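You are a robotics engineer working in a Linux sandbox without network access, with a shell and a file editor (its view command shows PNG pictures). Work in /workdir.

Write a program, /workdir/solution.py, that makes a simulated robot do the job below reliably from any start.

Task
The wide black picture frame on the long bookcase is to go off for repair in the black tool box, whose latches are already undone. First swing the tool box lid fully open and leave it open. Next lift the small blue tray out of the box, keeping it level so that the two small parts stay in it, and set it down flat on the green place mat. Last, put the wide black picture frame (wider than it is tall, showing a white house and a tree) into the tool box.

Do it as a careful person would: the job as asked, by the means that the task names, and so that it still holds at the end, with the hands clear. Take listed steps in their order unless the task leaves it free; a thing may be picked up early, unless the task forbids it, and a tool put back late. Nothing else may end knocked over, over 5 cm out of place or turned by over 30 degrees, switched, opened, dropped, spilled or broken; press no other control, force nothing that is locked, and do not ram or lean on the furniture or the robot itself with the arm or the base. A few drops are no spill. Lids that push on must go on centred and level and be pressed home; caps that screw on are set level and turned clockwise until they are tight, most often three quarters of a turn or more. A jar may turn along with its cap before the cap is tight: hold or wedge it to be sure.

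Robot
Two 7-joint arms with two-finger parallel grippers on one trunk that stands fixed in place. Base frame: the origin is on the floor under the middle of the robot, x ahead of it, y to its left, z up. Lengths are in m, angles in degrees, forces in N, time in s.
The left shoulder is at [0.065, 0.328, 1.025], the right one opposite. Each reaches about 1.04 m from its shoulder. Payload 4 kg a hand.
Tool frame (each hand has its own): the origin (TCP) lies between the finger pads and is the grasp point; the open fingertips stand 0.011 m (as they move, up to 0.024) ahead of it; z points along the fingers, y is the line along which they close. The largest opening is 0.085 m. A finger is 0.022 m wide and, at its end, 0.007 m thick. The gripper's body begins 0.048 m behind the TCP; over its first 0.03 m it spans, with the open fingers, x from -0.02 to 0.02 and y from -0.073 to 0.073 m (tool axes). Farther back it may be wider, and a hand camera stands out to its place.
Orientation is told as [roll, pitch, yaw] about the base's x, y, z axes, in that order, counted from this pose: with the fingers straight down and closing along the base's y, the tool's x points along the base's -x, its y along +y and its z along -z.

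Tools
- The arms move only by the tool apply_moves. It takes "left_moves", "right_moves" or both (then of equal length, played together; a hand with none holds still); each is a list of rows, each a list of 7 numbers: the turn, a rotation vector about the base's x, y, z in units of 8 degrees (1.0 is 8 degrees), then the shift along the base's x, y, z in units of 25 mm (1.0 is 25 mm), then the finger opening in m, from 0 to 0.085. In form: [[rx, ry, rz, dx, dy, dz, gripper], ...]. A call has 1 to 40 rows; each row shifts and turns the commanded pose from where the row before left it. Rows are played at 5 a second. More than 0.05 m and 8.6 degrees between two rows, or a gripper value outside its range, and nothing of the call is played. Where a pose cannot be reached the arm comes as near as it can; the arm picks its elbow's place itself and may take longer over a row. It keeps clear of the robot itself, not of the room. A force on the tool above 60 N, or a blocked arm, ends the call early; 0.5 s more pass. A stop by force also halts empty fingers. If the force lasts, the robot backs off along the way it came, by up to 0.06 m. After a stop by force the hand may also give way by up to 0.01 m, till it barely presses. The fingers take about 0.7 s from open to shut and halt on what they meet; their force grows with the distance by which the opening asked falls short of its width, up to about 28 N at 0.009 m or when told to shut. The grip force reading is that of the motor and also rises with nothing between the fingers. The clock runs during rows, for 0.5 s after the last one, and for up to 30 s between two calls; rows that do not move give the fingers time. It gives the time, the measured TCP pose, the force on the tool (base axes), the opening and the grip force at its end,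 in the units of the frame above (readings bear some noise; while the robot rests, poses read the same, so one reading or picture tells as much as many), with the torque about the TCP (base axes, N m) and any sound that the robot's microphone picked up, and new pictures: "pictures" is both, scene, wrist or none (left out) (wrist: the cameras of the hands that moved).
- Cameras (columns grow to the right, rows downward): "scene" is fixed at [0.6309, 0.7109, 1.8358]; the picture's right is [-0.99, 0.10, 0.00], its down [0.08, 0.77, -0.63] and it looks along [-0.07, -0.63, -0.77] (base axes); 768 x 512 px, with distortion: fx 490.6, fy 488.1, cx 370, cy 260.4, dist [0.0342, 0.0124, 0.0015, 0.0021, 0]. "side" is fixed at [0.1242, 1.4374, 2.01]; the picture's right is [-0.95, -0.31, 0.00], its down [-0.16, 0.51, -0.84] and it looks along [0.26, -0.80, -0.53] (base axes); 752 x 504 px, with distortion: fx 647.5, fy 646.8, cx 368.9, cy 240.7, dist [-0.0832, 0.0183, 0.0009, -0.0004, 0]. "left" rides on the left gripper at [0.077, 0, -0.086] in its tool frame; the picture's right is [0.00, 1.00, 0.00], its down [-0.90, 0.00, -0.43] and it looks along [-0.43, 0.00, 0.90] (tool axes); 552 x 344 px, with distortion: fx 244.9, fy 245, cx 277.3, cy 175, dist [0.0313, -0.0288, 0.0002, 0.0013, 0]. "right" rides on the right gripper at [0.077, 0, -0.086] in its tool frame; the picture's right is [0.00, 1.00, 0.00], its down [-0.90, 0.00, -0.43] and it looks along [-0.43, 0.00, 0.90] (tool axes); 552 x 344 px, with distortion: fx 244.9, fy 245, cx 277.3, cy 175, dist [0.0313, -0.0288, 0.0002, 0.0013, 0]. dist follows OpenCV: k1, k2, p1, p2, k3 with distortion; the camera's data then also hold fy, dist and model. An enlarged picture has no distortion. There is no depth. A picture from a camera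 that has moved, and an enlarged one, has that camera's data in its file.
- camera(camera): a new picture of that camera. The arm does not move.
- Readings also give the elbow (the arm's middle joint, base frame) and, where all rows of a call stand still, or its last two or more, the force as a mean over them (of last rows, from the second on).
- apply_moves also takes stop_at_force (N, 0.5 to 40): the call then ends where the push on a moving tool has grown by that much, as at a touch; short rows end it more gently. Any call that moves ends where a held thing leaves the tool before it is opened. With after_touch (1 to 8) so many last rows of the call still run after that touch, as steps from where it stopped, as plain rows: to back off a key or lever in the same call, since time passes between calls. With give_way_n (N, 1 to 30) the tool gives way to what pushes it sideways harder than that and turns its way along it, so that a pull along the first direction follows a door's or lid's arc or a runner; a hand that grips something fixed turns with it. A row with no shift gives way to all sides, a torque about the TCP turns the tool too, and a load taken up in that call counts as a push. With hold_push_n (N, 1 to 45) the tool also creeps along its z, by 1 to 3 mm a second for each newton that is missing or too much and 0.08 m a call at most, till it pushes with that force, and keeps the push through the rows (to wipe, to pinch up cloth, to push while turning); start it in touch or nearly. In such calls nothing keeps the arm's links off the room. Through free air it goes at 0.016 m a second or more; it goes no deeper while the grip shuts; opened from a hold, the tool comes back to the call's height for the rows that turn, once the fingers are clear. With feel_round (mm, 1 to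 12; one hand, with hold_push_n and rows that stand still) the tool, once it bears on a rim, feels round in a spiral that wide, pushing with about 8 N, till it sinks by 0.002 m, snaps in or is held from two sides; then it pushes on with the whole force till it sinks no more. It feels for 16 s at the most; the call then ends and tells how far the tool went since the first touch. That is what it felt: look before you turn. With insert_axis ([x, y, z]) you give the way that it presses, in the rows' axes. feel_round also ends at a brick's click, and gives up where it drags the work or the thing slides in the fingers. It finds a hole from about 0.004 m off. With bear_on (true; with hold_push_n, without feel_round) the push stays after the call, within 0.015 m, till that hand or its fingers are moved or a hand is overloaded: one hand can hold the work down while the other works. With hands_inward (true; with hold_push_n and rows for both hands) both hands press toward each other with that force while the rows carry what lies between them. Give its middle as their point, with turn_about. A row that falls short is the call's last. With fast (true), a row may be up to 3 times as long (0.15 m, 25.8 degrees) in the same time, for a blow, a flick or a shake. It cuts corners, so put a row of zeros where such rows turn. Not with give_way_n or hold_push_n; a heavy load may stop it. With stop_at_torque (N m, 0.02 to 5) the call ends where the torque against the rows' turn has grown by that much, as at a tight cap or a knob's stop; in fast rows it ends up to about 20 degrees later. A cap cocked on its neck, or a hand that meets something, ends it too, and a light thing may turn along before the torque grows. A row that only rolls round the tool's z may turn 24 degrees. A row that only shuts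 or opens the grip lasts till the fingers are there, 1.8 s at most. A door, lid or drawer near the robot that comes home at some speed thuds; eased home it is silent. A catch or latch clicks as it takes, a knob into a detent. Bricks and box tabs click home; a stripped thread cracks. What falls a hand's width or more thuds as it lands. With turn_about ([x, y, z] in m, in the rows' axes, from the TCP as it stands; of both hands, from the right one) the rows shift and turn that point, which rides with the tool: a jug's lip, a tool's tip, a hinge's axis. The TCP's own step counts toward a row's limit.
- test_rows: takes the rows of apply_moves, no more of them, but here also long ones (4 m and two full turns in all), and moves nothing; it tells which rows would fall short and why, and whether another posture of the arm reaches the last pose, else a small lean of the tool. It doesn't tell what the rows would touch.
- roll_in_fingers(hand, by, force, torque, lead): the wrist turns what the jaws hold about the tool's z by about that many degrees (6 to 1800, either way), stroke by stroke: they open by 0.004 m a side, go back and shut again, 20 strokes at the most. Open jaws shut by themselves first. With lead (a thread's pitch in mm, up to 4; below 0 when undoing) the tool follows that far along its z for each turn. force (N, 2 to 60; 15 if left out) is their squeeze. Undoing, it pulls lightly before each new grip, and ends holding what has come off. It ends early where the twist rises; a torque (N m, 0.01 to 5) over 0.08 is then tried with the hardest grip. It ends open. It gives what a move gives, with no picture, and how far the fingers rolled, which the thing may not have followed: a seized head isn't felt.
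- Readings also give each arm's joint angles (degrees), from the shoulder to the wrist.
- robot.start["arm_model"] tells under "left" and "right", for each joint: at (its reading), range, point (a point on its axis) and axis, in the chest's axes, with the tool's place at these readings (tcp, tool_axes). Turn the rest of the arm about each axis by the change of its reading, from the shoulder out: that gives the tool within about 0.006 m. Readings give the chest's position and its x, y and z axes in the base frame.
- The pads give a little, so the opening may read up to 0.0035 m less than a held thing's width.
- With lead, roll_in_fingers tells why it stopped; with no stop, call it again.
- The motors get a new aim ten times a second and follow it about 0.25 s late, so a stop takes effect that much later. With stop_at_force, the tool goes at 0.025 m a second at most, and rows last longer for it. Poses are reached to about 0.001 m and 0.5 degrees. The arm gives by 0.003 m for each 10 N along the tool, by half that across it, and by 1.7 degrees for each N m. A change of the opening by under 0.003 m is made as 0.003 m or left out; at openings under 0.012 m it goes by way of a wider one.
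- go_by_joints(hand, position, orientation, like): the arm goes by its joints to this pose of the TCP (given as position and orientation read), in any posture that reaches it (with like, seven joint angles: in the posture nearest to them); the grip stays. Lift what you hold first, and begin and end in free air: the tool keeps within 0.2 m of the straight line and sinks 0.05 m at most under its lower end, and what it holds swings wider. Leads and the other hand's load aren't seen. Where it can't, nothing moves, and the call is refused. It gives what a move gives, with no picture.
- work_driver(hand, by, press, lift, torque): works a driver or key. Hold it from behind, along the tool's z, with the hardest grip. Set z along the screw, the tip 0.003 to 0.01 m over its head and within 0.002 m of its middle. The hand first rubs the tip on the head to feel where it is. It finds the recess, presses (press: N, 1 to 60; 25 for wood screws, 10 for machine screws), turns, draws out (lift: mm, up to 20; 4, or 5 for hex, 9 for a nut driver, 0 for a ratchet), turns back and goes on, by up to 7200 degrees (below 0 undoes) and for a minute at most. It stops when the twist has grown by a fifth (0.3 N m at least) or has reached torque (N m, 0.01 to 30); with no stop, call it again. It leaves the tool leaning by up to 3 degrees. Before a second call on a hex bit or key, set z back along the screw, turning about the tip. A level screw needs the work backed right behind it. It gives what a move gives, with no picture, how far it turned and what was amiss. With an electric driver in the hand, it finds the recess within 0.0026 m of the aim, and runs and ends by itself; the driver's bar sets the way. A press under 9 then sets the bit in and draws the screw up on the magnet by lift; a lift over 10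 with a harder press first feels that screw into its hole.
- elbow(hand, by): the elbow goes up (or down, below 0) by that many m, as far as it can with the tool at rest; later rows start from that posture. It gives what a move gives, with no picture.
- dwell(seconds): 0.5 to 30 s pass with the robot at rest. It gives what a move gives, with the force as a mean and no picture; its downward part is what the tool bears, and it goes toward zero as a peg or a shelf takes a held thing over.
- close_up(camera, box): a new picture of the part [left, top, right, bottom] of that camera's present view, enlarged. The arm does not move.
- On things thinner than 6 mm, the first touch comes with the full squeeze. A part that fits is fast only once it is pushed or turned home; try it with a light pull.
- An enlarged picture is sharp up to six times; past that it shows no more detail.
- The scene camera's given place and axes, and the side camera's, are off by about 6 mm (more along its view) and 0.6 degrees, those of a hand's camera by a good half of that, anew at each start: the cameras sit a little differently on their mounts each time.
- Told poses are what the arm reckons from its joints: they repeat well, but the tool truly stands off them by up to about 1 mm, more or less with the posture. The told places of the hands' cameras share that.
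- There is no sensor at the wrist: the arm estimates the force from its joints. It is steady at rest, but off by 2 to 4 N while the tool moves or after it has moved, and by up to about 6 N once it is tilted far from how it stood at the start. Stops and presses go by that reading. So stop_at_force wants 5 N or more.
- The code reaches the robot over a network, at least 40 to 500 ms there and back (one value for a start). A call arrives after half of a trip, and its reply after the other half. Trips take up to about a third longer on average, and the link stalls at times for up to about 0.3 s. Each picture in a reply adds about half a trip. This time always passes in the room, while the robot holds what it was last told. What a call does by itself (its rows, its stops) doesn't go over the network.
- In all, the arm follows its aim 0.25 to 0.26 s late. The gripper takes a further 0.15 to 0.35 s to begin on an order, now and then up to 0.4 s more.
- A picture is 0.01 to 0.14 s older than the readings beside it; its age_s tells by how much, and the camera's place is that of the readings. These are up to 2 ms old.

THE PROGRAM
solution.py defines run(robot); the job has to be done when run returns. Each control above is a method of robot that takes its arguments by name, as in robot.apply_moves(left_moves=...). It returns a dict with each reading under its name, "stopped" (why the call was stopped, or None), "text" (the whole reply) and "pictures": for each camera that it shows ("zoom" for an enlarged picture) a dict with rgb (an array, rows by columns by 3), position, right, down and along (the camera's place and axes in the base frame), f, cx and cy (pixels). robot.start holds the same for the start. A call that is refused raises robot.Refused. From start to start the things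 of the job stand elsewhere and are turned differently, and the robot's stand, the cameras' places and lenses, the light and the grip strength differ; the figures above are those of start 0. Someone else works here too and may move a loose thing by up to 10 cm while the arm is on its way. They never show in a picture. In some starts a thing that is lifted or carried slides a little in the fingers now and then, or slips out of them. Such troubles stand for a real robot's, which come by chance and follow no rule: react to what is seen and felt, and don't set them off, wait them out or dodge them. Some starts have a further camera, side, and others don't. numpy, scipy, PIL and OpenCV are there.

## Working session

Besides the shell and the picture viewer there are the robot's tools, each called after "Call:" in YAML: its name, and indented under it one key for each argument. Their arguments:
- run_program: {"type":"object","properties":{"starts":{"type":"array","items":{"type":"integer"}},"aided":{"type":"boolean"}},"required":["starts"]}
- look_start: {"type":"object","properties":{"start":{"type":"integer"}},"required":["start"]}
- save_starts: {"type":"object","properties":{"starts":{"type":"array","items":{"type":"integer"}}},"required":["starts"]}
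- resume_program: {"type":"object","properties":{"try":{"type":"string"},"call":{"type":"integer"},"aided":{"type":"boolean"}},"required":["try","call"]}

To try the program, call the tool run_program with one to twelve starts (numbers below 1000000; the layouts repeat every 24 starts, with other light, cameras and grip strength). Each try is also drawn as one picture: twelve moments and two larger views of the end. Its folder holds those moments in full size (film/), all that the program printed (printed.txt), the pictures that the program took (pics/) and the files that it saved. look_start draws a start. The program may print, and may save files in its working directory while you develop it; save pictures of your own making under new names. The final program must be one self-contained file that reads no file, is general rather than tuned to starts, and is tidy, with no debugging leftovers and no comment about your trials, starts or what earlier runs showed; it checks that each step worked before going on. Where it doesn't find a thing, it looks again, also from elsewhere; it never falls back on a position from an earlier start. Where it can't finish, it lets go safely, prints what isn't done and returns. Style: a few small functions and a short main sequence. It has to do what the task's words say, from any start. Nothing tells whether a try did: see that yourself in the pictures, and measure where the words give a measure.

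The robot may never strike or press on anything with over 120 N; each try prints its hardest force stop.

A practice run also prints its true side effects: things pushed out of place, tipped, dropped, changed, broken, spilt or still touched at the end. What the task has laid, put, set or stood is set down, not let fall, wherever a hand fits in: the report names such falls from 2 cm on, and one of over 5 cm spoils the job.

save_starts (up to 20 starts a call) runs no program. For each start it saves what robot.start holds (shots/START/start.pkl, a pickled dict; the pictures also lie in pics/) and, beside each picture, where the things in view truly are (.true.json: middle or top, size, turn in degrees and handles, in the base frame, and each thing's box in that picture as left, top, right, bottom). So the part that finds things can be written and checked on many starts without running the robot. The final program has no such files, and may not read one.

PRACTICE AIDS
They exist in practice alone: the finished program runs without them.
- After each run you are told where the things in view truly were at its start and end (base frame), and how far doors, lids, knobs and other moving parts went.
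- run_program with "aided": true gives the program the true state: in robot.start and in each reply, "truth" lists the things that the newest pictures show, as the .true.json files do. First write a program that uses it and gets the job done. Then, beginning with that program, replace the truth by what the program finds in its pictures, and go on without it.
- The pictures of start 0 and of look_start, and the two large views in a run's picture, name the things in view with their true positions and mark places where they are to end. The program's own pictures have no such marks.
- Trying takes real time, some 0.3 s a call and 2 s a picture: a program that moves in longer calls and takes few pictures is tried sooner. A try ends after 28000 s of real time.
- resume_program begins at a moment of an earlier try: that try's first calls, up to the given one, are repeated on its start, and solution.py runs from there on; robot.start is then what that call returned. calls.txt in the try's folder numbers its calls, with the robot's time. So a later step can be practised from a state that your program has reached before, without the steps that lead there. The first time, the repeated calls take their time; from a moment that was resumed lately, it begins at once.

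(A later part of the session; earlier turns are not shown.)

View /workdir/tmp/m0.png

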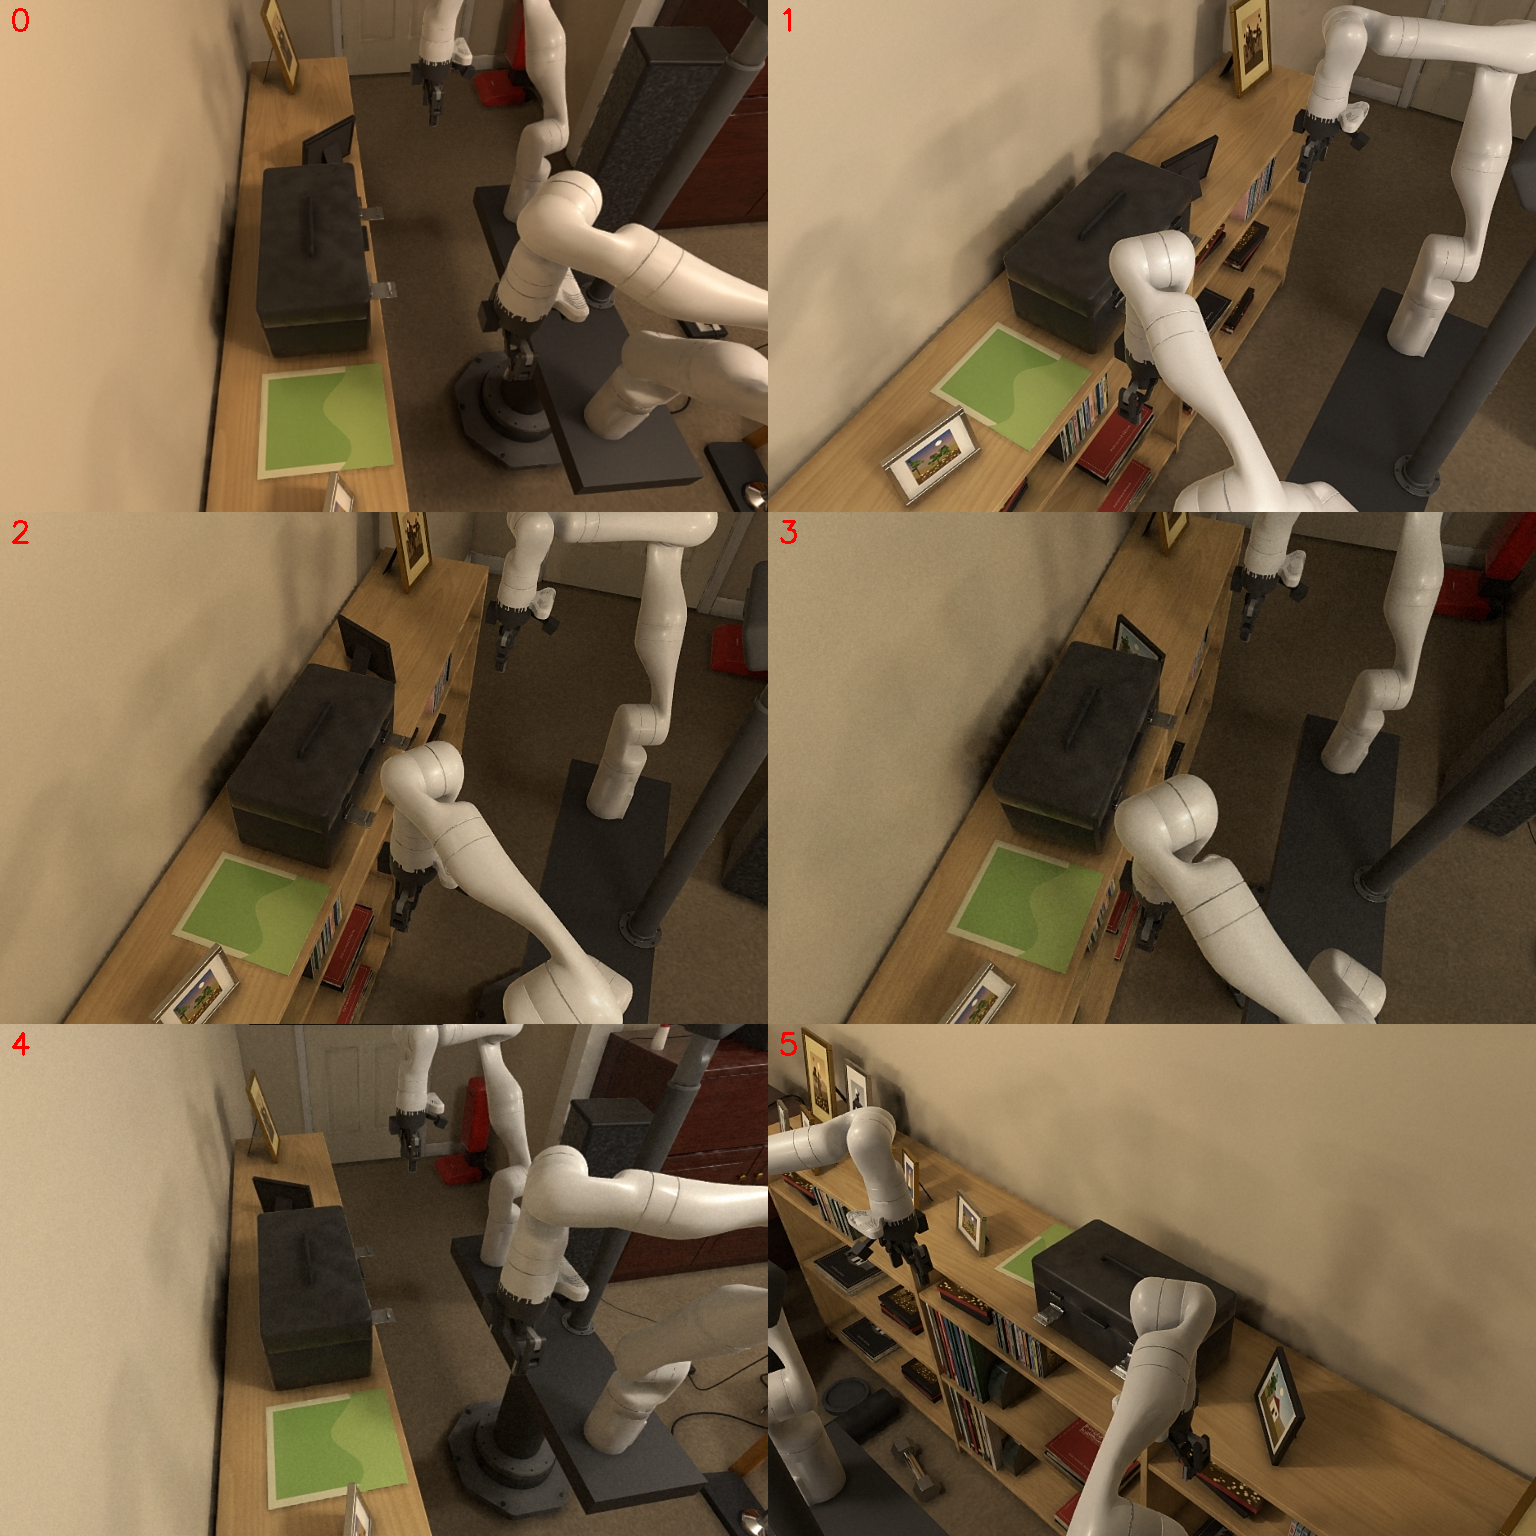

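View /workdir/tmp/m1.png

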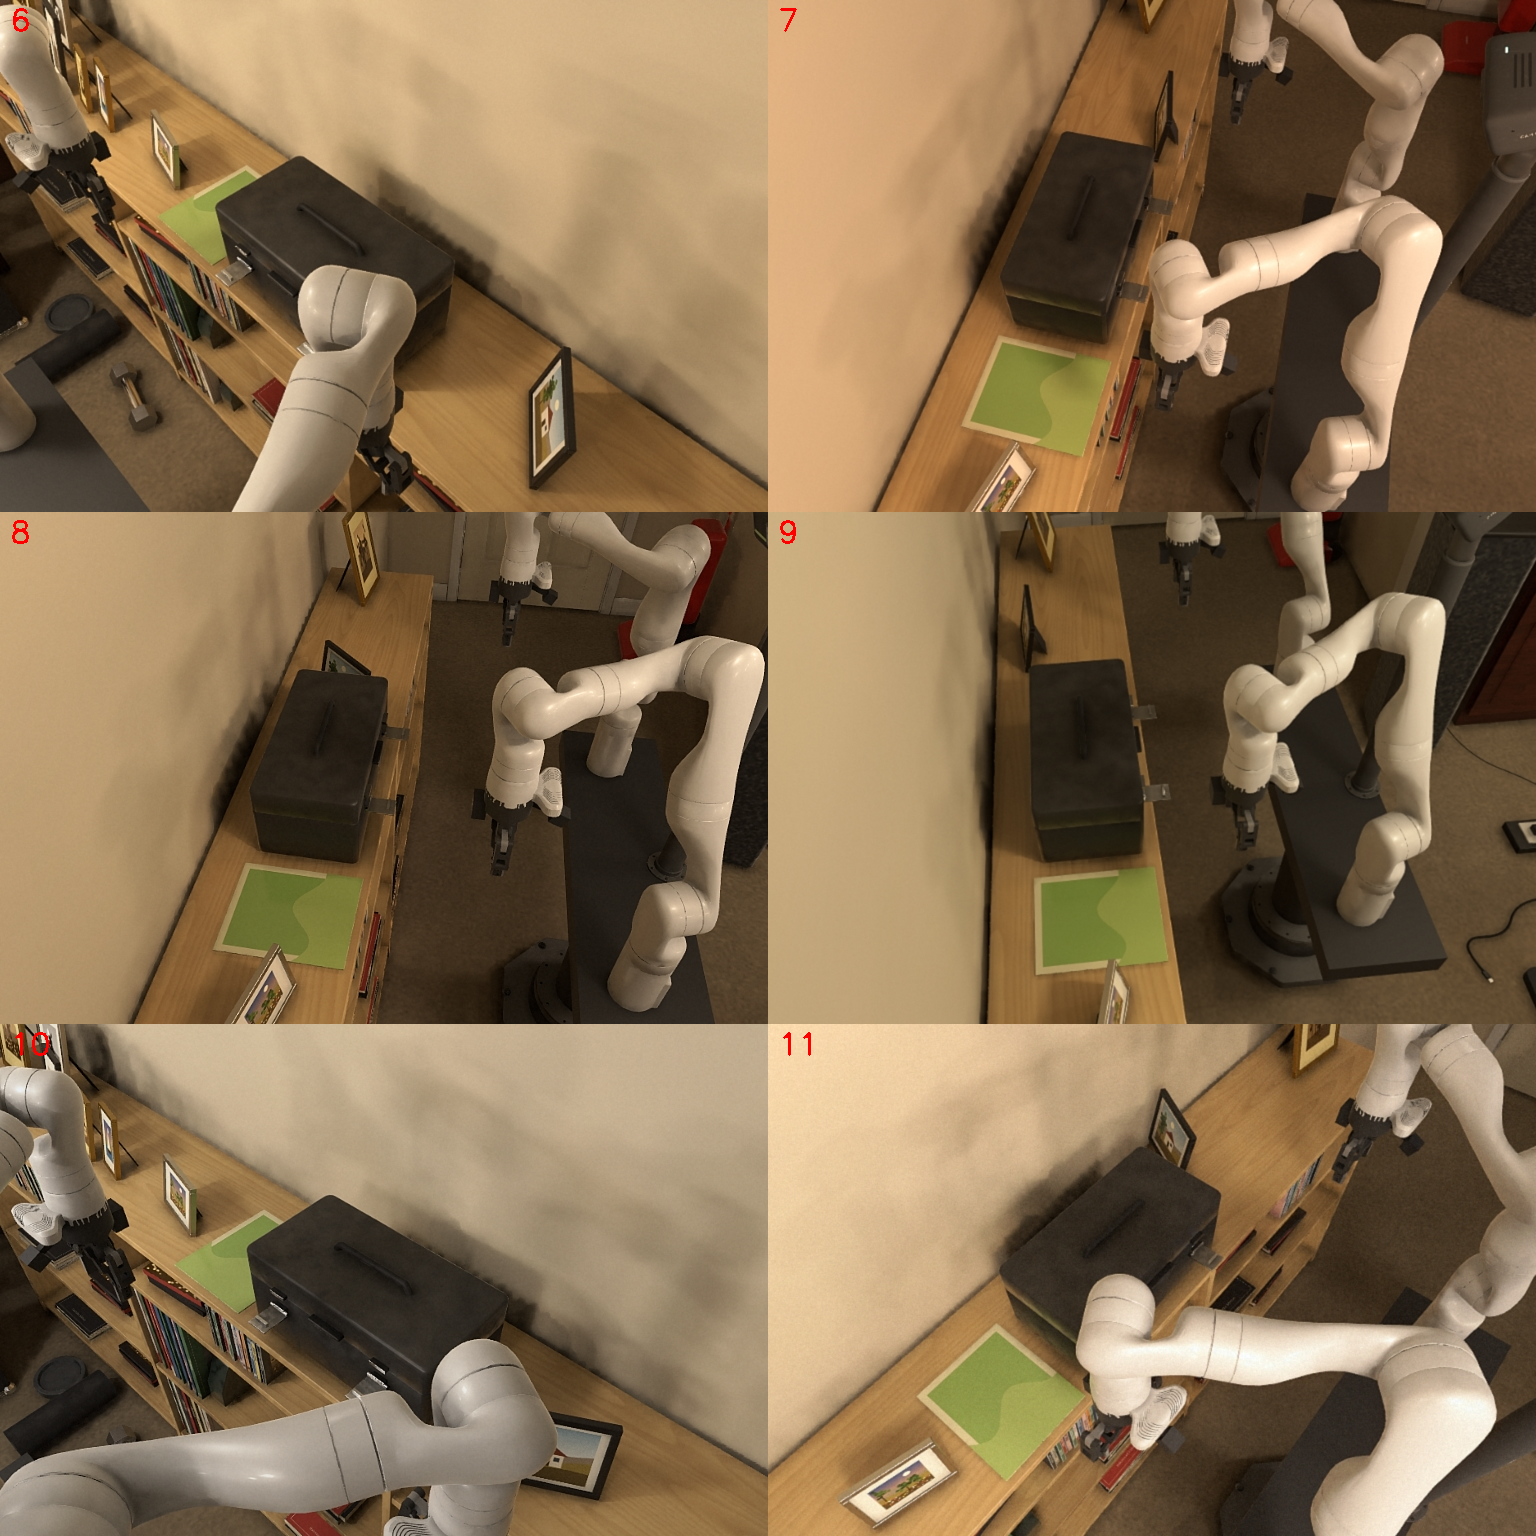

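```bash
cd /workdir; cat > tmp/tr.py <<'E'
import json,glob,sys
def truth(i):
    seen={}
    for f in sorted(glob.glob(f'/workdir/shots/{i}/pics/*.true.json')):
        for t in json.load(open(f))['things']:
            seen[(t['name'],tuple(t['centre']))]=t
    return list(seen.values())
if __name__=='__main__':
  for i in range(40):
    print('--',i, end=' ')
    for t in truth(i):
        if t['name']=='disc case' or 'latch' in t['name']: continue
        if 'lid' in t['name']: print('LID',t['centre'],t['axis'],t['pivot'],t['shut_open'][1],end=' | ')
        else: print(t['name'][:7],t['centre'],t.get('size') if 'mat' not in t['name'] else '',t.get('yaw'),end=' | ')
    print()
E
python3 tmp/tr.py
```

```text
-- 0 LID [0.677, 0.01, 1.095] [0.0, 1.0, 0.0] [0.786, 0.01, 1.053] 100.0 | cork pl [0.68, 0.34, 0.931]  -90.0 | picture [0.627, -0.374, 1.002] [0.172, 0.063, 0.144] 37.0 | picture [0.675, 0.549, 0.99] [0.151, 0.052, 0.119] -104.0 | 
-- 1 LID [0.677, 0.01, 1.095] [0.0, 1.0, 0.0] [0.786, 0.01, 1.053] 100.0 | cork pl [0.68, 0.34, 0.931]  -90.0 | picture [0.661, -0.322, 1.002] [0.172, 0.063, 0.144] 71.0 | picture [0.675, 0.549, 0.99] [0.151, 0.052, 0.119] -104.0 | 
-- 2 LID [0.677, 0.01, 1.095] [0.0, 1.0, 0.0] [0.786, 0.01, 1.053] 100.0 | cork pl [0.68, 0.34, 0.931]  -90.0 | picture [0.727, -0.39, 1.002] [0.172, 0.063, 0.144] -24.0 | picture [0.675, 0.549, 0.99] [0.151, 0.052, 0.119] -104.0 | 
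-- 3 LID [0.627, 0.01, 1.095] [0.0, 1.0, 0.0] [0.736, 0.01, 1.053] 100.0 | cork pl [0.63, 0.34, 0.931]  -90.0 | picture [0.608, -0.283, 1.002] [0.172, 0.063, 0.144] 146.0 | picture [0.625, 0.549, 0.99] [0.151, 0.052, 0.119] -104.0 | 
-- 4 LID [0.677, 0.01, 1.095] [0.0, 1.0, 0.0] [0.786, 0.01, 1.053] 100.0 | cork pl [0.68, 0.34, 0.931]  -90.0 | picture [0.72, -0.393, 1.002] [0.172, 0.063, 0.144] -28.0 | picture [0.675, 0.549, 0.99] [0.151, 0.052, 0.119] -104.0 | 
-- 5 LID [0.677, 0.01, 1.095] [0.0, 1.0, 0.0] [0.786, 0.01, 1.053] 100.0 | cork pl [0.759, 0.337, 0.931]  97.0 | picture [0.679, -0.373, 1.002] [0.172, 0.063, 0.144] -134.0 | picture [0.675, 0.549, 0.99] [0.151, 0.052, 0.119] -104.0 | 
-- 6 LID [0.627, 0.01, 1.095] [0.0, 1.0, 0.0] [0.736, 0.01, 1.053] 100.0 | cork pl [0.63, 0.34, 0.931]  -90.0 | picture [0.668, -0.45, 1.002] [0.172, 0.063, 0.144] -144.0 | picture [0.625, 0.549, 0.99] [0.151, 0.052, 0.119] -104.0 | 
-- 7 LID [0.627, 0.01, 1.095] [0.0, 1.0, 0.0] [0.736, 0.01, 1.053] 100.0 | cork pl [0.63, 0.34, 0.931]  -90.0 | picture [0.543, -0.389, 1.002] [0.172, 0.063, 0.144] 102.0 | picture [0.625, 0.549, 0.99] [0.151, 0.052, 0.119] -104.0 | 
-- 8 LID [0.727, 0.06, 1.095] [0.0, 1.0, 0.0] [0.836, 0.06, 1.053] 100.0 | cork pl [0.73, 0.39, 0.931]  -90.0 | picture [0.746, -0.253, 1.002] [0.172, 0.063, 0.144] 138.0 | 
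-- 9 LID [0.627, 0.06, 1.095] [0.0, 1.0, 0.0] [0.736, 0.06, 1.053] 100.0 | cork pl [0.63, 0.39, 0.931]  -90.0 | picture [0.738, -0.389, 1.002] [0.172, 0.063, 0.144] 94.0 | 
-- 10 LID [0.677, 0.06, 1.095] [0.0, 1.0, 0.0] [0.786, 0.06, 1.053] 100.0 | cork pl [0.68, 0.39, 0.931]  -90.0 | picture [0.66, -0.302, 1.002] [0.172, 0.063, 0.144] -61.0 | 
-- 11 LID [0.627, 0.06, 1.095] [0.0, 1.0, 0.0] [0.736, 0.06, 1.053] 100.0 | cork pl [0.63, 0.39, 0.931]  -90.0 | picture [0.754, -0.288, 1.002] [0.172, 0.063, 0.144] 152.0 | 
-- 12 LID [0.677, 0.01, 1.095] [0.0, 1.0, 0.0] [0.786, 0.01, 1.053] 100.0 | cork pl [0.68, 0.34, 0.931]  -90.0 | picture [0.822, -0.373, 1.002] [0.172, 0.063, 0.144] 107.0 | picture [0.675, 0.549, 0.99] [0.151, 0.052, 0.119] -104.0 | 
-- 13 LID [0.627, 0.01, 1.095] [0.0, 1.0, 0.0] [0.736, 0.01, 1.053] 100.0 | cork pl [0.63, 0.34, 0.931]  -90.0 | picture [0.727, -0.3, 1.002] [0.172, 0.063, 0.144] 156.0 | picture [0.625, 0.549, 0.99] [0.151, 0.052, 0.119] -104.0 | 
-- 14 LID [0.677, 0.01, 1.095] [0.0, 1.0, 0.0] [0.786, 0.01, 1.053] 100.0 | cork pl [0.68, 0.34, 0.931]  -90.0 | picture [0.683, -0.334, 1.002] [0.172, 0.063, 0.144] -177.0 | picture [0.675, 0.549, 0.99] [0.151, 0.052, 0.119] -104.0 | 
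-- 15 LID [0.627, 0.06, 1.095] [0.0, 1.0, 0.0] [0.736, 0.06, 1.053] 100.0 | cork pl [0.63, 0.39, 0.931]  -90.0 | picture [0.58, -0.342, 1.002] [0.172, 0.063, 0.144] 164.0 | 
-- 16 LID [0.677, 0.01, 1.095] [0.0, 1.0, 0.0] [0.786, 0.01, 1.053] 100.0 | cork pl [0.68, 0.34, 0.931]  -90.0 | picture [0.804, -0.291, 1.002] [0.172, 0.063, 0.144] 122.0 | picture [0.675, 0.549, 0.99] [0.151, 0.052, 0.119] -104.0 | 
-- 17 LID [0.627, 0.06, 1.095] [0.0, 1.0, 0.0] [0.736, 0.06, 1.053] 100.0 | cork pl [0.63, 0.39, 0.931]  -90.0 | picture [0.559, -0.321, 1.002] [0.172, 0.063, 0.144] 131.0 | 
-- 18 LID [0.627, 0.01, 1.095] [0.0, 1.0, 0.0] [0.736, 0.01, 1.053] 100.0 | cork pl [0.63, 0.34, 0.931]  -90.0 | picture [0.673, -0.332, 1.002] [0.172, 0.063, 0.144] -40.0 | picture [0.625, 0.549, 0.99] [0.151, 0.052, 0.119] -104.0 | 
-- 19 LID [0.677, 0.06, 1.095] [0.0, 1.0, 0.0] [0.786, 0.06, 1.053] 100.0 | cork pl [0.68, 0.39, 0.931]  -90.0 | picture [0.638, -0.253, 1.002] [0.172, 0.063, 0.144] -15.0 | 
-- 20 LID [0.486, -0.472, 1.095] [0.71, 0.71, 0.0] [0.563, -0.549, 1.053] 100.0 | cork pl [0.721, -0.24, 0.931]  -135.0 | picture [0.194, -0.833, 1.002] [0.172, 0.063, 0.144] -47.0 | tool bo [0.486, -0.472, 0.994] [0.4, 0.224, 0.128] -135.0 | 
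-- 21 LID [0.627, 0.06, 1.095] [0.0, 1.0, 0.0] [0.736, 0.06, 1.053] 100.0 | cork pl [0.63, 0.39, 0.931]  -90.0 | picture [0.738, -0.348, 1.002] [0.172, 0.063, 0.144] 105.0 | 
-- 22 LID [0.677, 0.06, 1.095] [0.0, 1.0, 0.0] [0.786, 0.06, 1.053] 100.0 | cork pl [0.68, 0.39, 0.931]  -90.0 | picture [0.76, -0.38, 1.002] [0.172, 0.063, 0.144] -14.0 | 
-- 23 LID [0.677, 0.06, 1.095] [0.0, 1.0, 0.0] [0.786, 0.06, 1.053] 100.0 | cork pl [0.68, 0.39, 0.931]  -90.0 | picture [0.728, -0.413, 1.002] [0.172, 0.063, 0.144] -63.0 | 
-- 24 LID [0.677, 0.01, 1.095] [0.0, 1.0, 0.0] [0.786, 0.01, 1.053] 100.0 | cork pl [0.68, 0.34, 0.931]  -90.0 | picture [0.627, -0.374, 1.002] [0.172, 0.063, 0.144] 37.0 | picture [0.675, 0.549, 0.99] [0.151, 0.052, 0.119] -104.0 | 
-- 25 LID [0.677, 0.01, 1.095] [0.0, 1.0, 0.0] [0.786, 0.01, 1.053] 100.0 | cork pl [0.68, 0.34, 0.931]  -90.0 | picture [0.661, -0.322, 1.002] [0.172, 0.063, 0.144] 71.0 | picture [0.675, 0.549, 0.99] [0.151, 0.052, 0.119] -104.0 | 
-- 26 LID [0.677, 0.01, 1.095] [0.0, 1.0, 0.0] [0.786, 0.01, 1.053] 100.0 | cork pl [0.68, 0.34, 0.931]  -90.0 | picture [0.727, -0.39, 1.002] [0.172, 0.063, 0.144] -24.0 | picture [0.675, 0.549, 0.99] [0.151, 0.052, 0.119] -104.0 | 
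-- 27 LID [0.627, 0.01, 1.095] [0.0, 1.0, 0.0] [0.736, 0.01, 1.053] 100.0 | cork pl [0.63, 0.34, 0.931]  -90.0 | picture [0.608, -0.283, 1.002] [0.172, 0.063, 0.144] 146.0 | picture [0.625, 0.549, 0.99] [0.151, 0.052, 0.119] -104.0 | 
-- 28 LID [0.677, 0.01, 1.095] [0.0, 1.0, 0.0] [0.786, 0.01, 1.053] 100.0 | cork pl [0.68, 0.34, 0.931]  -90.0 | picture [0.72, -0.393, 1.002] [0.172, 0.063, 0.144] -28.0 | picture [0.675, 0.549, 0.99] [0.151, 0.052, 0.119] -104.0 | 
-- 29 LID [0.677, 0.01, 1.095] [0.0, 1.0, 0.0] [0.786, 0.01, 1.053] 100.0 | cork pl [0.759, 0.337, 0.931]  97.0 | picture [0.679, -0.373, 1.002] [0.172, 0.063, 0.144] -134.0 | picture [0.675, 0.549, 0.99] [0.151, 0.052, 0.119] -104.0 | 
-- 30 LID [0.627, 0.01, 1.095] [0.0, 1.0, 0.0] [0.736, 0.01, 1.053] 100.0 | cork pl [0.63, 0.34, 0.931]  -90.0 | picture [0.668, -0.45, 1.002] [0.172, 0.063, 0.144] -144.0 | picture [0.625, 0.549, 0.99] [0.151, 0.052, 0.119] -104.0 | 
-- 31 LID [0.627, 0.01, 1.095] [0.0, 1.0, 0.0] [0.736, 0.01, 1.053] 100.0 | cork pl [0.63, 0.34, 0.931]  -90.0 | picture [0.543, -0.389, 1.002] [0.172, 0.063, 0.144] 102.0 | picture [0.625, 0.549, 0.99] [0.151, 0.052, 0.119] -104.0 | 
-- 32 LID [0.727, 0.06, 1.095] [0.0, 1.0, 0.0] [0.836, 0.06, 1.053] 100.0 | cork pl [0.73, 0.39, 0.931]  -90.0 | picture [0.746, -0.253, 1.002] [0.172, 0.063, 0.144] 138.0 | 
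-- 33 LID [0.627, 0.06, 1.095] [0.0, 1.0, 0.0] [0.736, 0.06, 1.053] 100.0 | cork pl [0.63, 0.39, 0.931]  -90.0 | picture [0.738, -0.389, 1.002] [0.172, 0.063, 0.144] 94.0 | 
-- 34 LID [0.677, 0.06, 1.095] [0.0, 1.0, 0.0] [0.786, 0.06, 1.053] 100.0 | cork pl [0.68, 0.39, 0.931]  -90.0 | picture [0.66, -0.302, 1.002] [0.172, 0.063, 0.144] -61.0 | 
-- 35 LID [0.627, 0.06, 1.095] [0.0, 1.0, 0.0] [0.736, 0.06, 1.053] 100.0 | cork pl [0.63, 0.39, 0.931]  -90.0 | picture [0.754, -0.288, 1.002] [0.172, 0.063, 0.144] 152.0 | 
-- 36 LID [0.677, 0.01, 1.095] [0.0, 1.0, 0.0] [0.786, 0.01, 1.053] 100.0 | cork pl [0.68, 0.34, 0.931]  -90.0 | picture [0.822, -0.373, 1.002] [0.172, 0.063, 0.144] 107.0 | picture [0.675, 0.549, 0.99] [0.151, 0.052, 0.119] -104.0 | 
-- 37 LID [0.627, 0.01, 1.095] [0.0, 1.0, 0.0] [0.736, 0.01, 1.053] 100.0 | cork pl [0.63, 0.34, 0.931]  -90.0 | picture [0.727, -0.3, 1.002] [0.172, 0.063, 0.144] 156.0 | picture [0.625, 0.549, 0.99] [0.151, 0.052, 0.119] -104.0 | 
-- 38 LID [0.677, 0.01, 1.095] [0.0, 1.0, 0.0] [0.786, 0.01, 1.053] 100.0 | cork pl [0.68, 0.34, 0.931]  -90.0 | picture [0.683, -0.334, 1.002] [0.172, 0.063, 0.144] -177.0 | picture [0.675, 0.549, 0.99] [0.151, 0.052, 0.119] -104.0 | 
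-- 39 LID [0.627, 0.06, 1.095] [0.0, 1.0, 0.0] [0.736, 0.06, 1.053] 100.0 | cork pl [0.63, 0.39, 0.931]  -90.0 | picture [0.58, -0.342, 1.002] [0.172, 0.063, 0.144] 164.0 | 
```

View /workdir/tmp/m3.png

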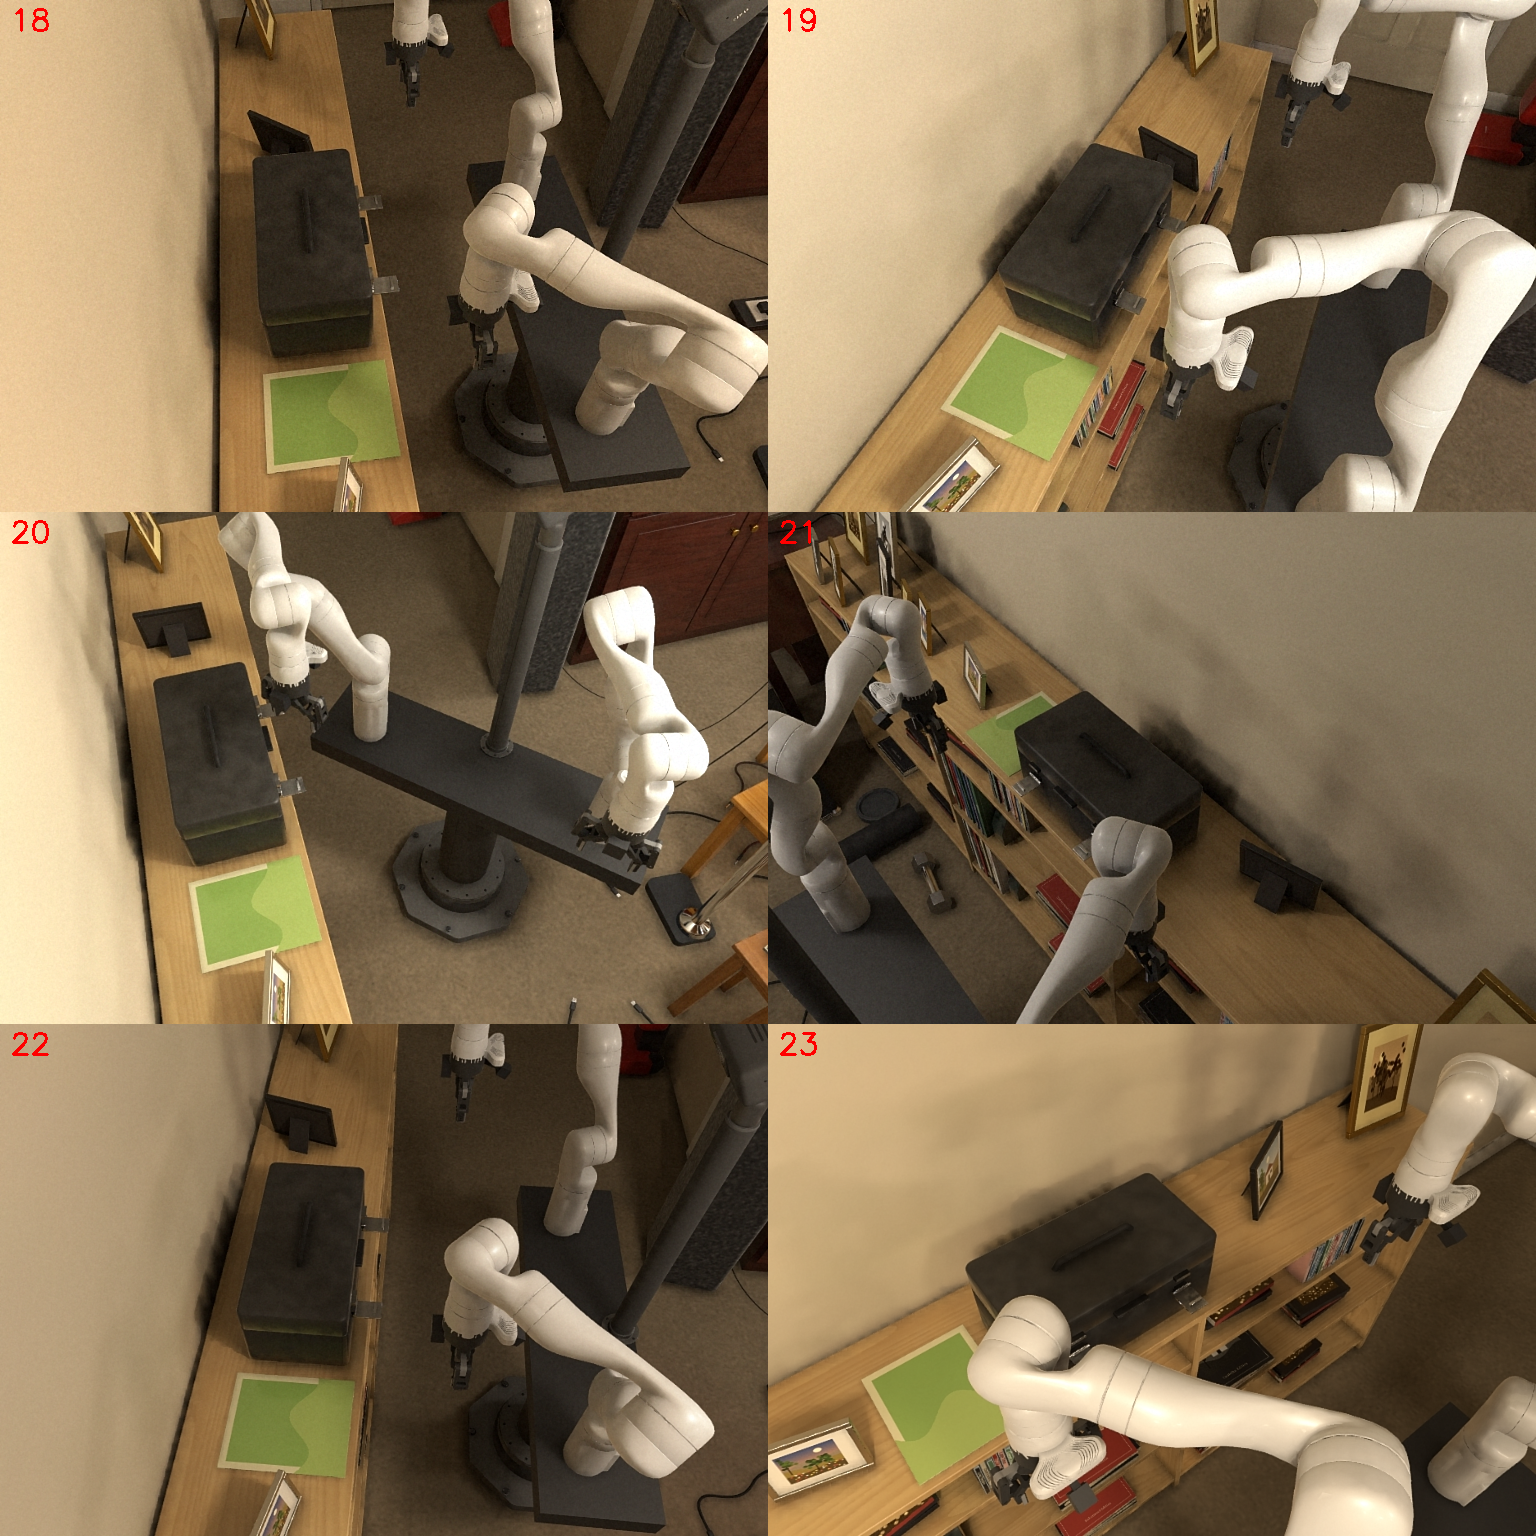

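Call:
look_start:
  start: 20

```text
time: 0.0
left_position: [0.3741, 0.3348, 1.1299]
left_orientation: [0.0, 0.0, 0.1]
left_contact_force: [0.0, 0.0, 0.0]
left_wrist_torque: [0.0, 0.0, 0.0]
left_opening: 0.0851
left_gripper_force: 0.2
left_joint angles: [-109.0, -20.4, -78.0, 89.7, -19.9, 94.4, -150.0]
left_elbow: [0.1, 0.1832, 1.4169]
right_position: [0.3739, -0.3357, 1.1295]
right_orientation: [0.0, 0.0, -0.1]
right_contact_force: [0.0, 0.0, 0.0]
right_wrist_torque: [0.0, 0.0, 0.0]
right_opening: 0.0851
right_gripper_force: 0.1
right_joint angles: [112.5, -37.2, 63.7, 92.8, 33.9, 103.2, 134.4]
right_elbow: [0.164, -0.5578, 1.3629]
chest position: [-0.0001, -0.0001, 1.0248]
chest axes: [[1.0, 0.0, 0.0], [0.0, 1.0, 0.0], [0.0, 0.0, 1.0]]
pictures: runs/003_start20/pics/000_scene.png, runs/003_start20/pics/000_right.png, runs/003_start20/pics/000_left.png, runs/003_start20/pics/000_side.png
```

```bash
cd /workdir; python3 - <<'E'
import sys; sys.path.insert(0,'tmp')
from tr import truth
for t in truth(20):
    if t['name']!='disc case': print(t)
import pickle
for i in range(24):
    s=pickle.load(open(f'shots/{i}/start.pkl','rb'))
    print(i,s['left_joint angles'],s['right_joint angles'], s['pictures']['side']['position'])
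E
```

```text
{'name': 'tool box lid', 'centre': [0.486, -0.472, 1.095], 'handles': [[0.409, -0.395, 1.06]], 'moves': 'turns', 'axis': [0.71, 0.71, 0.0], 'pivot': [0.563, -0.549, 1.053], 'now': -0.0, 'shut_open': [0.0, 100.0], 'box': [237, 187, 338, 282]}
{'name': 'cork place mat', 'centre': [0.721, -0.24, 0.931], 'size': [0.2, 0.24, 0.003], 'yaw': -135.0, 'tilt': 0, 'foot_top_z': [0.93, 0.933], 'box': [207, 312, 313, 374]}
{'name': 'picture frame', 'centre': [0.194, -0.833, 1.002], 'size': [0.172, 0.063, 0.144], 'yaw': -47.0, 'tilt': 0, 'foot_top_z': [0.93, 1.074], 'box': [295, 157, 334, 192]}
{'name': 'tool box left latch', 'centre': [0.473, -0.301, 1.02], 'handles': [[0.454, -0.281, 1.019]], 'moves': 'turns', 'axis': [-0.71, -0.71, 0.0], 'pivot': [0.489, -0.316, 1.025], 'now': 90.0, 'shut_open': [0.0, 90.0], 'box': [316, 267, 339, 280]}
{'name': 'tool box right latch', 'centre': [0.315, -0.459, 1.02], 'handles': [[0.296, -0.44, 1.019]], 'moves': 'turns', 'axis': [-0.71, -0.71, 0.0], 'pivot': [0.33, -0.474, 1.025], 'now': 90.0, 'shut_open': [0.0, 90.0], 'box': [335, 225, 353, 236]}
{'name': 'tool box', 'centre': [0.486, -0.472, 0.994], 'size': [0.4, 0.224, 0.128], 'yaw': -135.0, 'tilt': 0, 'foot_top_z': [0.93, 1.057], 'box': [239, 222, 343, 315]}
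0 [110.5, -34.9, 65.4, 92.8, 32.0, 101.3, 137.4] [-70.5, 25.0, -101.8, 89.8, 24.8, 95.1, 150.0] [0.1242 1.4374 2.01  ]
1 [110.5, -34.9, 65.4, 92.8, 32.2, 101.4, 137.1] [-70.4, 25.2, -101.7, 89.8, 24.8, 95.1, 149.8] [ 0.128  -0.5439  1.8286]
2 [110.5, -34.9, 65.4, 92.8, 32.1, 101.4, 137.4] [-70.3, 25.3, -101.8, 89.9, 24.7, 95.2, 149.9] [0.6367 1.4867 2.0494]
3 [110.5, -34.9, 65.4, 92.9, 32.1, 101.4, 137.3] [-70.4, 25.3, -101.7, 89.8, 24.8, 95.1, 149.8] [ 0.2605 -0.4687  1.9246]
4 [101.1, -24.0, 72.3, 93.0, 22.8, 94.4, 151.4] [-70.3, 25.2, -101.7, 89.8, 24.8, 95.1, 149.8] [0.223  1.3805 2.1537]
5 [110.6, -34.9, 65.4, 92.8, 32.1, 101.4, 137.4] [-70.3, 25.2, -101.5, 89.6, 24.6, 95.2, 149.6] [0.077  0.5414 1.8022]
6 [101.0, -24.0, 72.1, 92.9, 22.9, 94.6, 151.4] [-70.3, 25.2, -101.7, 89.8, 24.8, 95.1, 149.8] [-4.0000e-04  7.3780e-01  2.1712e+00]
7 [-109.4, -21.5, -76.7, 89.9, -21.0, 94.9, -148.2] [-109.7, -22.0, -76.3, 89.8, -21.5, 95.1, -147.6] [ 0.177  -0.5587  1.9386]
8 [-108.8, -20.5, -77.6, 89.9, -20.0, 94.4, -149.5] [-109.7, -22.0, -76.3, 89.8, -21.4, 95.1, -147.6] [-0.1735 -0.9662  2.2624]
9 [-109.5, -21.6, -76.6, 89.9, -21.2, 95.0, -147.9] [-70.4, 25.2, -101.7, 89.8, 24.8, 95.1, 149.8] [ 0.0867 -0.8156  2.1813]
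10 [-109.5, -21.6, -76.7, 89.9, -21.1, 94.9, -148.2] [-109.7, -22.0, -76.3, 89.9, -21.5, 95.2, -147.5] [0.5172 0.7392 1.861 ]
11 [-108.8, -20.5, -77.6, 89.8, -20.0, 94.4, -149.6] [-109.7, -21.9, -76.3, 89.9, -21.5, 95.2, -147.5] [0.6557 0.9675 2.1582]
12 [-109.4, -21.5, -76.8, 89.8, -21.0, 94.9, -148.2] [-109.7, -22.0, -76.3, 89.9, -21.5, 95.2, -147.6] [ 0.2953 -0.5296  1.9854]
13 [110.5, -34.9, 65.4, 92.8, 32.1, 101.4, 137.4] [-70.3, 25.2, -101.7, 89.9, 24.7, 95.1, 149.8] [-0.1548 -0.6938  2.009 ]
14 [110.5, -34.9, 65.4, 92.8, 32.1, 101.4, 137.4] [-70.3, 25.3, -101.7, 89.8, 24.8, 95.2, 149.8] [0.0877 0.6653 2.2041]
15 [-108.9, -20.4, -77.6, 89.8, -20.1, 94.4, -149.6] [-109.7, -22.0, -76.3, 89.9, -21.5, 95.1, -147.5] [0.5396 1.4104 2.2292]
16 [110.5, -34.9, 65.4, 92.7, 32.1, 101.4, 137.5] [-70.3, 25.2, -101.7, 89.8, 24.8, 95.1, 149.8] [0.6966 1.3845 2.2286]
17 [-108.8, -20.5, -77.4, 89.7, -20.2, 94.5, -149.5] [-109.7, -21.9, -76.4, 89.9, -21.5, 95.2, -147.6] [0.6685 1.5257 2.0415]
18 [110.4, -34.9, 65.5, 92.7, 32.1, 101.3, 137.5] [-70.3, 25.3, -101.7, 89.8, 24.8, 95.1, 149.8] [ 0.4049 -0.8843  2.1315]
19 [-109.5, -21.7, -76.6, 89.9, -21.2, 95.0, -148.0] [-70.4, 25.2, -101.7, 89.8, 24.8, 95.1, 149.5] [ 0.5718 -0.7852  2.1489]
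20 [-109.0, -20.4, -78.0, 89.7, -19.9, 94.4, -150.0] [112.5, -37.2, 63.7, 92.8, 33.9, 103.2, 134.4] [1.1718 0.9946 2.1795]
21 [-109.5, -21.8, -76.6, 89.9, -21.2, 94.9, -148.0] [-70.3, 25.2, -101.7, 89.8, 24.8, 95.1, 149.8] [0.3308 0.9089 2.1867]
22 [110.4, -34.9, 65.4, 92.8, 32.0, 101.4, 137.4] [-70.3, 25.3, -101.8, 89.8, 24.9, 95.2, 150.0] [ 0.3409 -0.8421  2.186 ]
23 [-109.5, -21.7, -76.6, 89.9, -21.1, 94.9, -147.9] [-70.3, 25.2, -101.6, 89.6, 24.7, 95.2, 149.5] [ 0.336  -0.6397  1.9491]
```

```bash
cd /workdir; mkdir -p dev; cat > dev/base.py <<'E'
import numpy as np, pickle
from scipy.spatial.transform import Rotation as Rot
R0=np.diag([-1.,1.,-1.])
def rpy2R(o): return Rot.from_euler('xyz',o,degrees=True).as_matrix()@R0
def R2rpy(R): return Rot.from_matrix(R@R0).as_euler('xyz',degrees=True)
class Bot:
    def __init__(s,robot):
        s.r=robot; s.last=robot.start; s.grip={'left':0.085,'right':0.085}; s.n=0; s.log=[]
    def pose(s,h): return np.array(s.last[h+'_position']),rpy2R(s.last[h+'_orientation'])
    def rows(s,h,way,step=0.04,turn=7.5,grip=None):
        p,R=s.pose(h); out=[]
        g=s.grip[h] if grip is None else grip
        for q,Q in way:
            q=np.array(q,float); w=Rot.from_matrix(Q@R.T).as_rotvec(degrees=True); d=q-p
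            n=max(1,int(np.ceil(max(np.linalg.norm(d)/step,np.linalg.norm(w)/turn))))
            out+=[list(w/n/8)+list(d/n/0.025)+[g]]*n
            p,R=q,Q
        return [[float(x) for x in r] for r in out]
    def go(s,h,way,step=0.04,turn=7.5,grip=None,pictures='none',**k):
        rows=s.rows(h,way,step,turn,grip)
        if grip is not None: s.grip[h]=grip
        while rows:
            s.last=s.r.apply_moves(**{h+'_moves':rows[:40]},pictures=pictures if len(rows)<=40 else 'none',**k); rows=rows[40:]
            if s.last['stopped']: break
        s.show(h,way[-1][0]); s.log.append(s.last)
        return s.last
    def show(s,h,t=None):
        l=s.last
        print(h,'t',l['time'],'tgt',np.round(t,4) if t is not None else None,l[h+'_position'],l[h+'_orientation'],'F',l[h+'_contact_force'],'T',l[h+'_wrist_torque'],'op',l[h+'_opening'],'q',l[h+'_joint angles'],'stop',l['stopped'])
    def keep(s,r): s.log.append(r); return r
    def save(s): pickle.dump(s.log,open('log.pkl','wb'))
E
cat dev/base.py > solution.py; cat >> solution.py <<'E'
def run(robot):
    b=Bot(robot)
    print(robot.start.get('truth'))
    r=b.go('left',[([0.40,0.05,1.15],rpy2R([0,-45,0]))],pictures='both')
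    print(r['text']); print([k for k in r])
    b.keep(robot.close_up(camera='left',box=[138,60,414,232]))
    r=b.go('left',[([0.44,0.01,1.03],rpy2R([0,-75,0]))],pictures='both')
    z=b.keep(robot.close_up(camera='left',box=[184,100,368,215]))
    print(z['text'],{k:(v if k!='rgb' else v.shape) for k,v in z['pictures']['zoom'].items()})
    b.keep(robot.close_up(camera='scene',box=[240,150,420,330]))
    r=b.go('left',[([0.40,0.30,1.12],rpy2R([0,-60,-20])),([0.56,0.33,1.08],rpy2R([0,-70,-70]))],pictures='both')
    b.keep(robot.close_up(camera='left',box=[138,60,414,232]))
    r=b.go('right',[([0.50,-0.35,1.25],rpy2R([0,-15,0]))],pictures='both')
    b.keep(robot.close_up(camera='right',box=[138,60,414,232]))
    t=robot.test_rows(right_moves=b.rows('right',[([0.9,-0.35,1.25],rpy2R([0,0,0]))]))
    print(t)
    b.save()
E
```

```text
(no output)
```

Call:
run_program:
  starts: [0]
  aided: true

```text
start 0: the program ran to its end; ended at 13 s after 10 calls; force stops 0; side effects: none; picture: runs/004_start0/film.png
truly, at the start (base frame, m): tool box lid middle [0.677, 0.01, 1.095], turned to -0.0 degrees (shut 0.0, open 100.0); cork place mat middle [0.68, 0.34, 0.931], turned -90.0 degrees; picture frame middle [0.627, -0.374, 1.002], turned 37.0 degrees; tool box left latch middle [0.547, 0.122, 1.02], turned to 90.0 degrees (shut 0.0, open 90.0); tool box right latch middle [0.547, -0.102, 1.02], turned to 90.0 degrees (shut 0.0, open 90.0); picture frame middle [0.675, 0.549, 0.99], turned -104.0 degrees; disc case middle [0.627, 0.327, 0.812], turned -90.0 degrees; disc case middle [0.63, 0.351, 0.812], turned -90.0 degrees; disc case middle [0.628, 0.291, 0.812], turned -90.0 degrees; disc case middle [0.635, 0.339, 0.812], turned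 -90.0 degrees; disc case middle [0.633, 0.303, 0.812], turned -90.0 degrees; disc case middle [0.635, 0.315, 0.812], turned -90.0 degrees; disc case middle [0.632, 0.267, 0.812], turned -90.0 degrees; disc case middle [0.636, 0.279, 0.812], turned -90.0 degrees; disc case middle [0.629, 0.255, 0.812], turned -90.0 degrees; disc case middle [0.631, 0.243, 0.812], turned -90.0 degrees
truly, at the end (base frame, m): tool box lid middle [0.677, 0.01, 1.095], turned to -0.0 degrees (shut 0.0, open 100.0); cork place mat middle [0.68, 0.34, 0.931], turned -90.0 degrees; picture frame middle [0.627, -0.374, 1.002], turned 37.0 degrees; tool box left latch middle [0.547, 0.122, 1.02], turned to 90.0 degrees (shut 0.0, open 90.0); tool box right latch middle [0.547, -0.102, 1.02], turned to 90.0 degrees (shut 0.0, open 90.0); tool box middle [0.678, 0.01, 0.994], turned -90.0 degrees; disc case middle [0.631, 0.195, 0.812], turned -90.0 degrees; disc case middle [0.628, 0.207, 0.812], turned -90.0 degrees; disc case middle [0.629, 0.219, 0.812], turned -90.0 degrees; disc case middle [0.636, 0.231, 0.812], turned -90.0 degrees; disc case middle [0.631, 0.243, 0.812], turned -90.0 degrees; disc case middle [0.629, 0.255, 0.812], turned -90.0 degrees; disc case middle [0.632, 0.267, 0.812], turned -90.0 degrees; disc case middle [0.636, 0.279, 0.812], turned -90.0 degrees; disc case middle [0.628, 0.291, 0.812], turned -90.0 degrees; disc case middle [0.633, 0.303, 0.812], turned -90.0 degrees
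truly, parts that move: tool box lid turns from 0 (shut) to 100 (open) degrees: -0 at the start, -0 to -0 on the way, -0 at the end; tool box left latch turns from 0 (shut) to 90 (open) degrees: 90 at the start, 90 to 90 on the way, 90 at the end; tool box right latch turns from 0 (shut) to 90 (open) degrees: 90 at the start, 90 to 90 on the way, 90 at the end
m here)', 'truth': [{'name': 'tool box lid', 'centre': [0.677, 0.01, 1.095], 'handles': [[0.568, 0.01, 1.06]], 'moves': 'turns', 'axis': [0.0, 1.0, 0.0], 'pivot': [0.786, 0.01, 1.053], 'now': -0.0, 'shut_open': [0.0, 100.0]}, {'name': 'cork place mat', 'centre': [0.68, 0.34, 0.931], 'size': [0.2, 0.24, 0.003], 'yaw': -90.0, 'tilt': 0, 'foot_top_z': [0.93, 0.933]}, {'name': 'picture frame', 'centre': [0.627, -0.374, 1.002], 'size': [0.172, 0.063, 0.144], 'yaw': 37.0, 'tilt': 0, 'foot_top_z': [0.93, 1.074]}, {'name': 'tool box left latch', 'centre': [0.547, 0.122, 1.02], 'handles': [[0.52, 0.122, 1.019]], 'moves': 'turns', 'axis': [0.0, -1.0, 0.0], 'pivot': [0.569, 0.122, 1.025], 'now': 90.0, 'shut_open': [0.0, 90.0]}, {'name': 'tool box right latch', 'centre': [0.547, -0.102, 1.02], 'handles': [[0.52, -0.102, 1.019]], 'moves': 'turns', 'axis': [0.0, -1.0, 0.0], 'pivot': [0.569, -0.102, 1.025], 'now': 90.0, 'shut_open': [0.0, 90.0]}, {'name': 'tool box', 'centre': [0.678, 0.01, 0.994], 'size': [0.4, 0.224, 0.128], 'yaw': -90.0, 'tilt': 0, 'foot_top_z': [0.93, 1.057]}, {'name': 'disc case', 'centre': [0.631, 0.195, 0.812], 'size': [0.01, 0.142, 0.125], 'yaw': -90.0, 'tilt': 0, 'foot_top_z': [0.75, 0.875]}, {'name': 'disc case', 'centre': [0.628, 0.207, 0.812], 'size': [0.01, 0.142, 0.125], 'yaw': -90.0, 'tilt': 0, 'foot_top_z': [0.75, 0.875]}, {'name': 'disc case', 'centre': [0.629, 0.219, 0.812], 'size': [0.01, 0.142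, 0.125], 'yaw': -90.0, 'tilt': 0, 'foot_top_z': [0.75, 0.875]}, {'name': 'disc case', 'centre': [0.636, 0.231, 0.812], 'size': [0.01, 0.142, 0.125], 'yaw': -90.0, 'tilt': 0, 'foot_top_z': [0.75, 0.875]}, {'name': 'disc case', 'centre': [0.631, 0.243, 0.812], 'size': [0.01, 0.142, 0.125], 'yaw': -90.0, 'tilt': 0, 'foot_top_z': [0.75, 0.875]}, {'name': 'disc case', 'centre': [0.629, 0.255, 0.812], 'size': [0.01, 0.142, 0.125], 'yaw': -90.0, 'tilt': 0, 'foot_top_z': [0.75, 0.875]}, {'name': 'disc case', 'centre': [0.632, 0.267, 0.812], 'size': [0.01, 0.142, 0.125], 'yaw': -90.0, 'tilt': 0, 'foot_top_z': [0.75, 0.875]}, {'name': 'disc case', 'centre': [0.636, 0.279, 0.812], 'size': [0.01, 0.142, 0.125], 'yaw': -90.0, 'tilt': 0, 'foot_top_z': [0.75, 0.875]}, {'name': 'disc case', 'centre': [0.628, 0.291, 0.812], 'size': [0.01, 0.142, 0.125], 'yaw': -90.0, 'tilt': 0, 'foot_top_z': [0.75, 0.875]}, {'name': 'disc case', 'centre': [0.633, 0.303, 0.812], 'size': [0.01, 0.142, 0.125], 'yaw': -90.0, 'tilt': 0, 'foot_top_z': [0.75, 0.875]}], 'pictures': {}}
```

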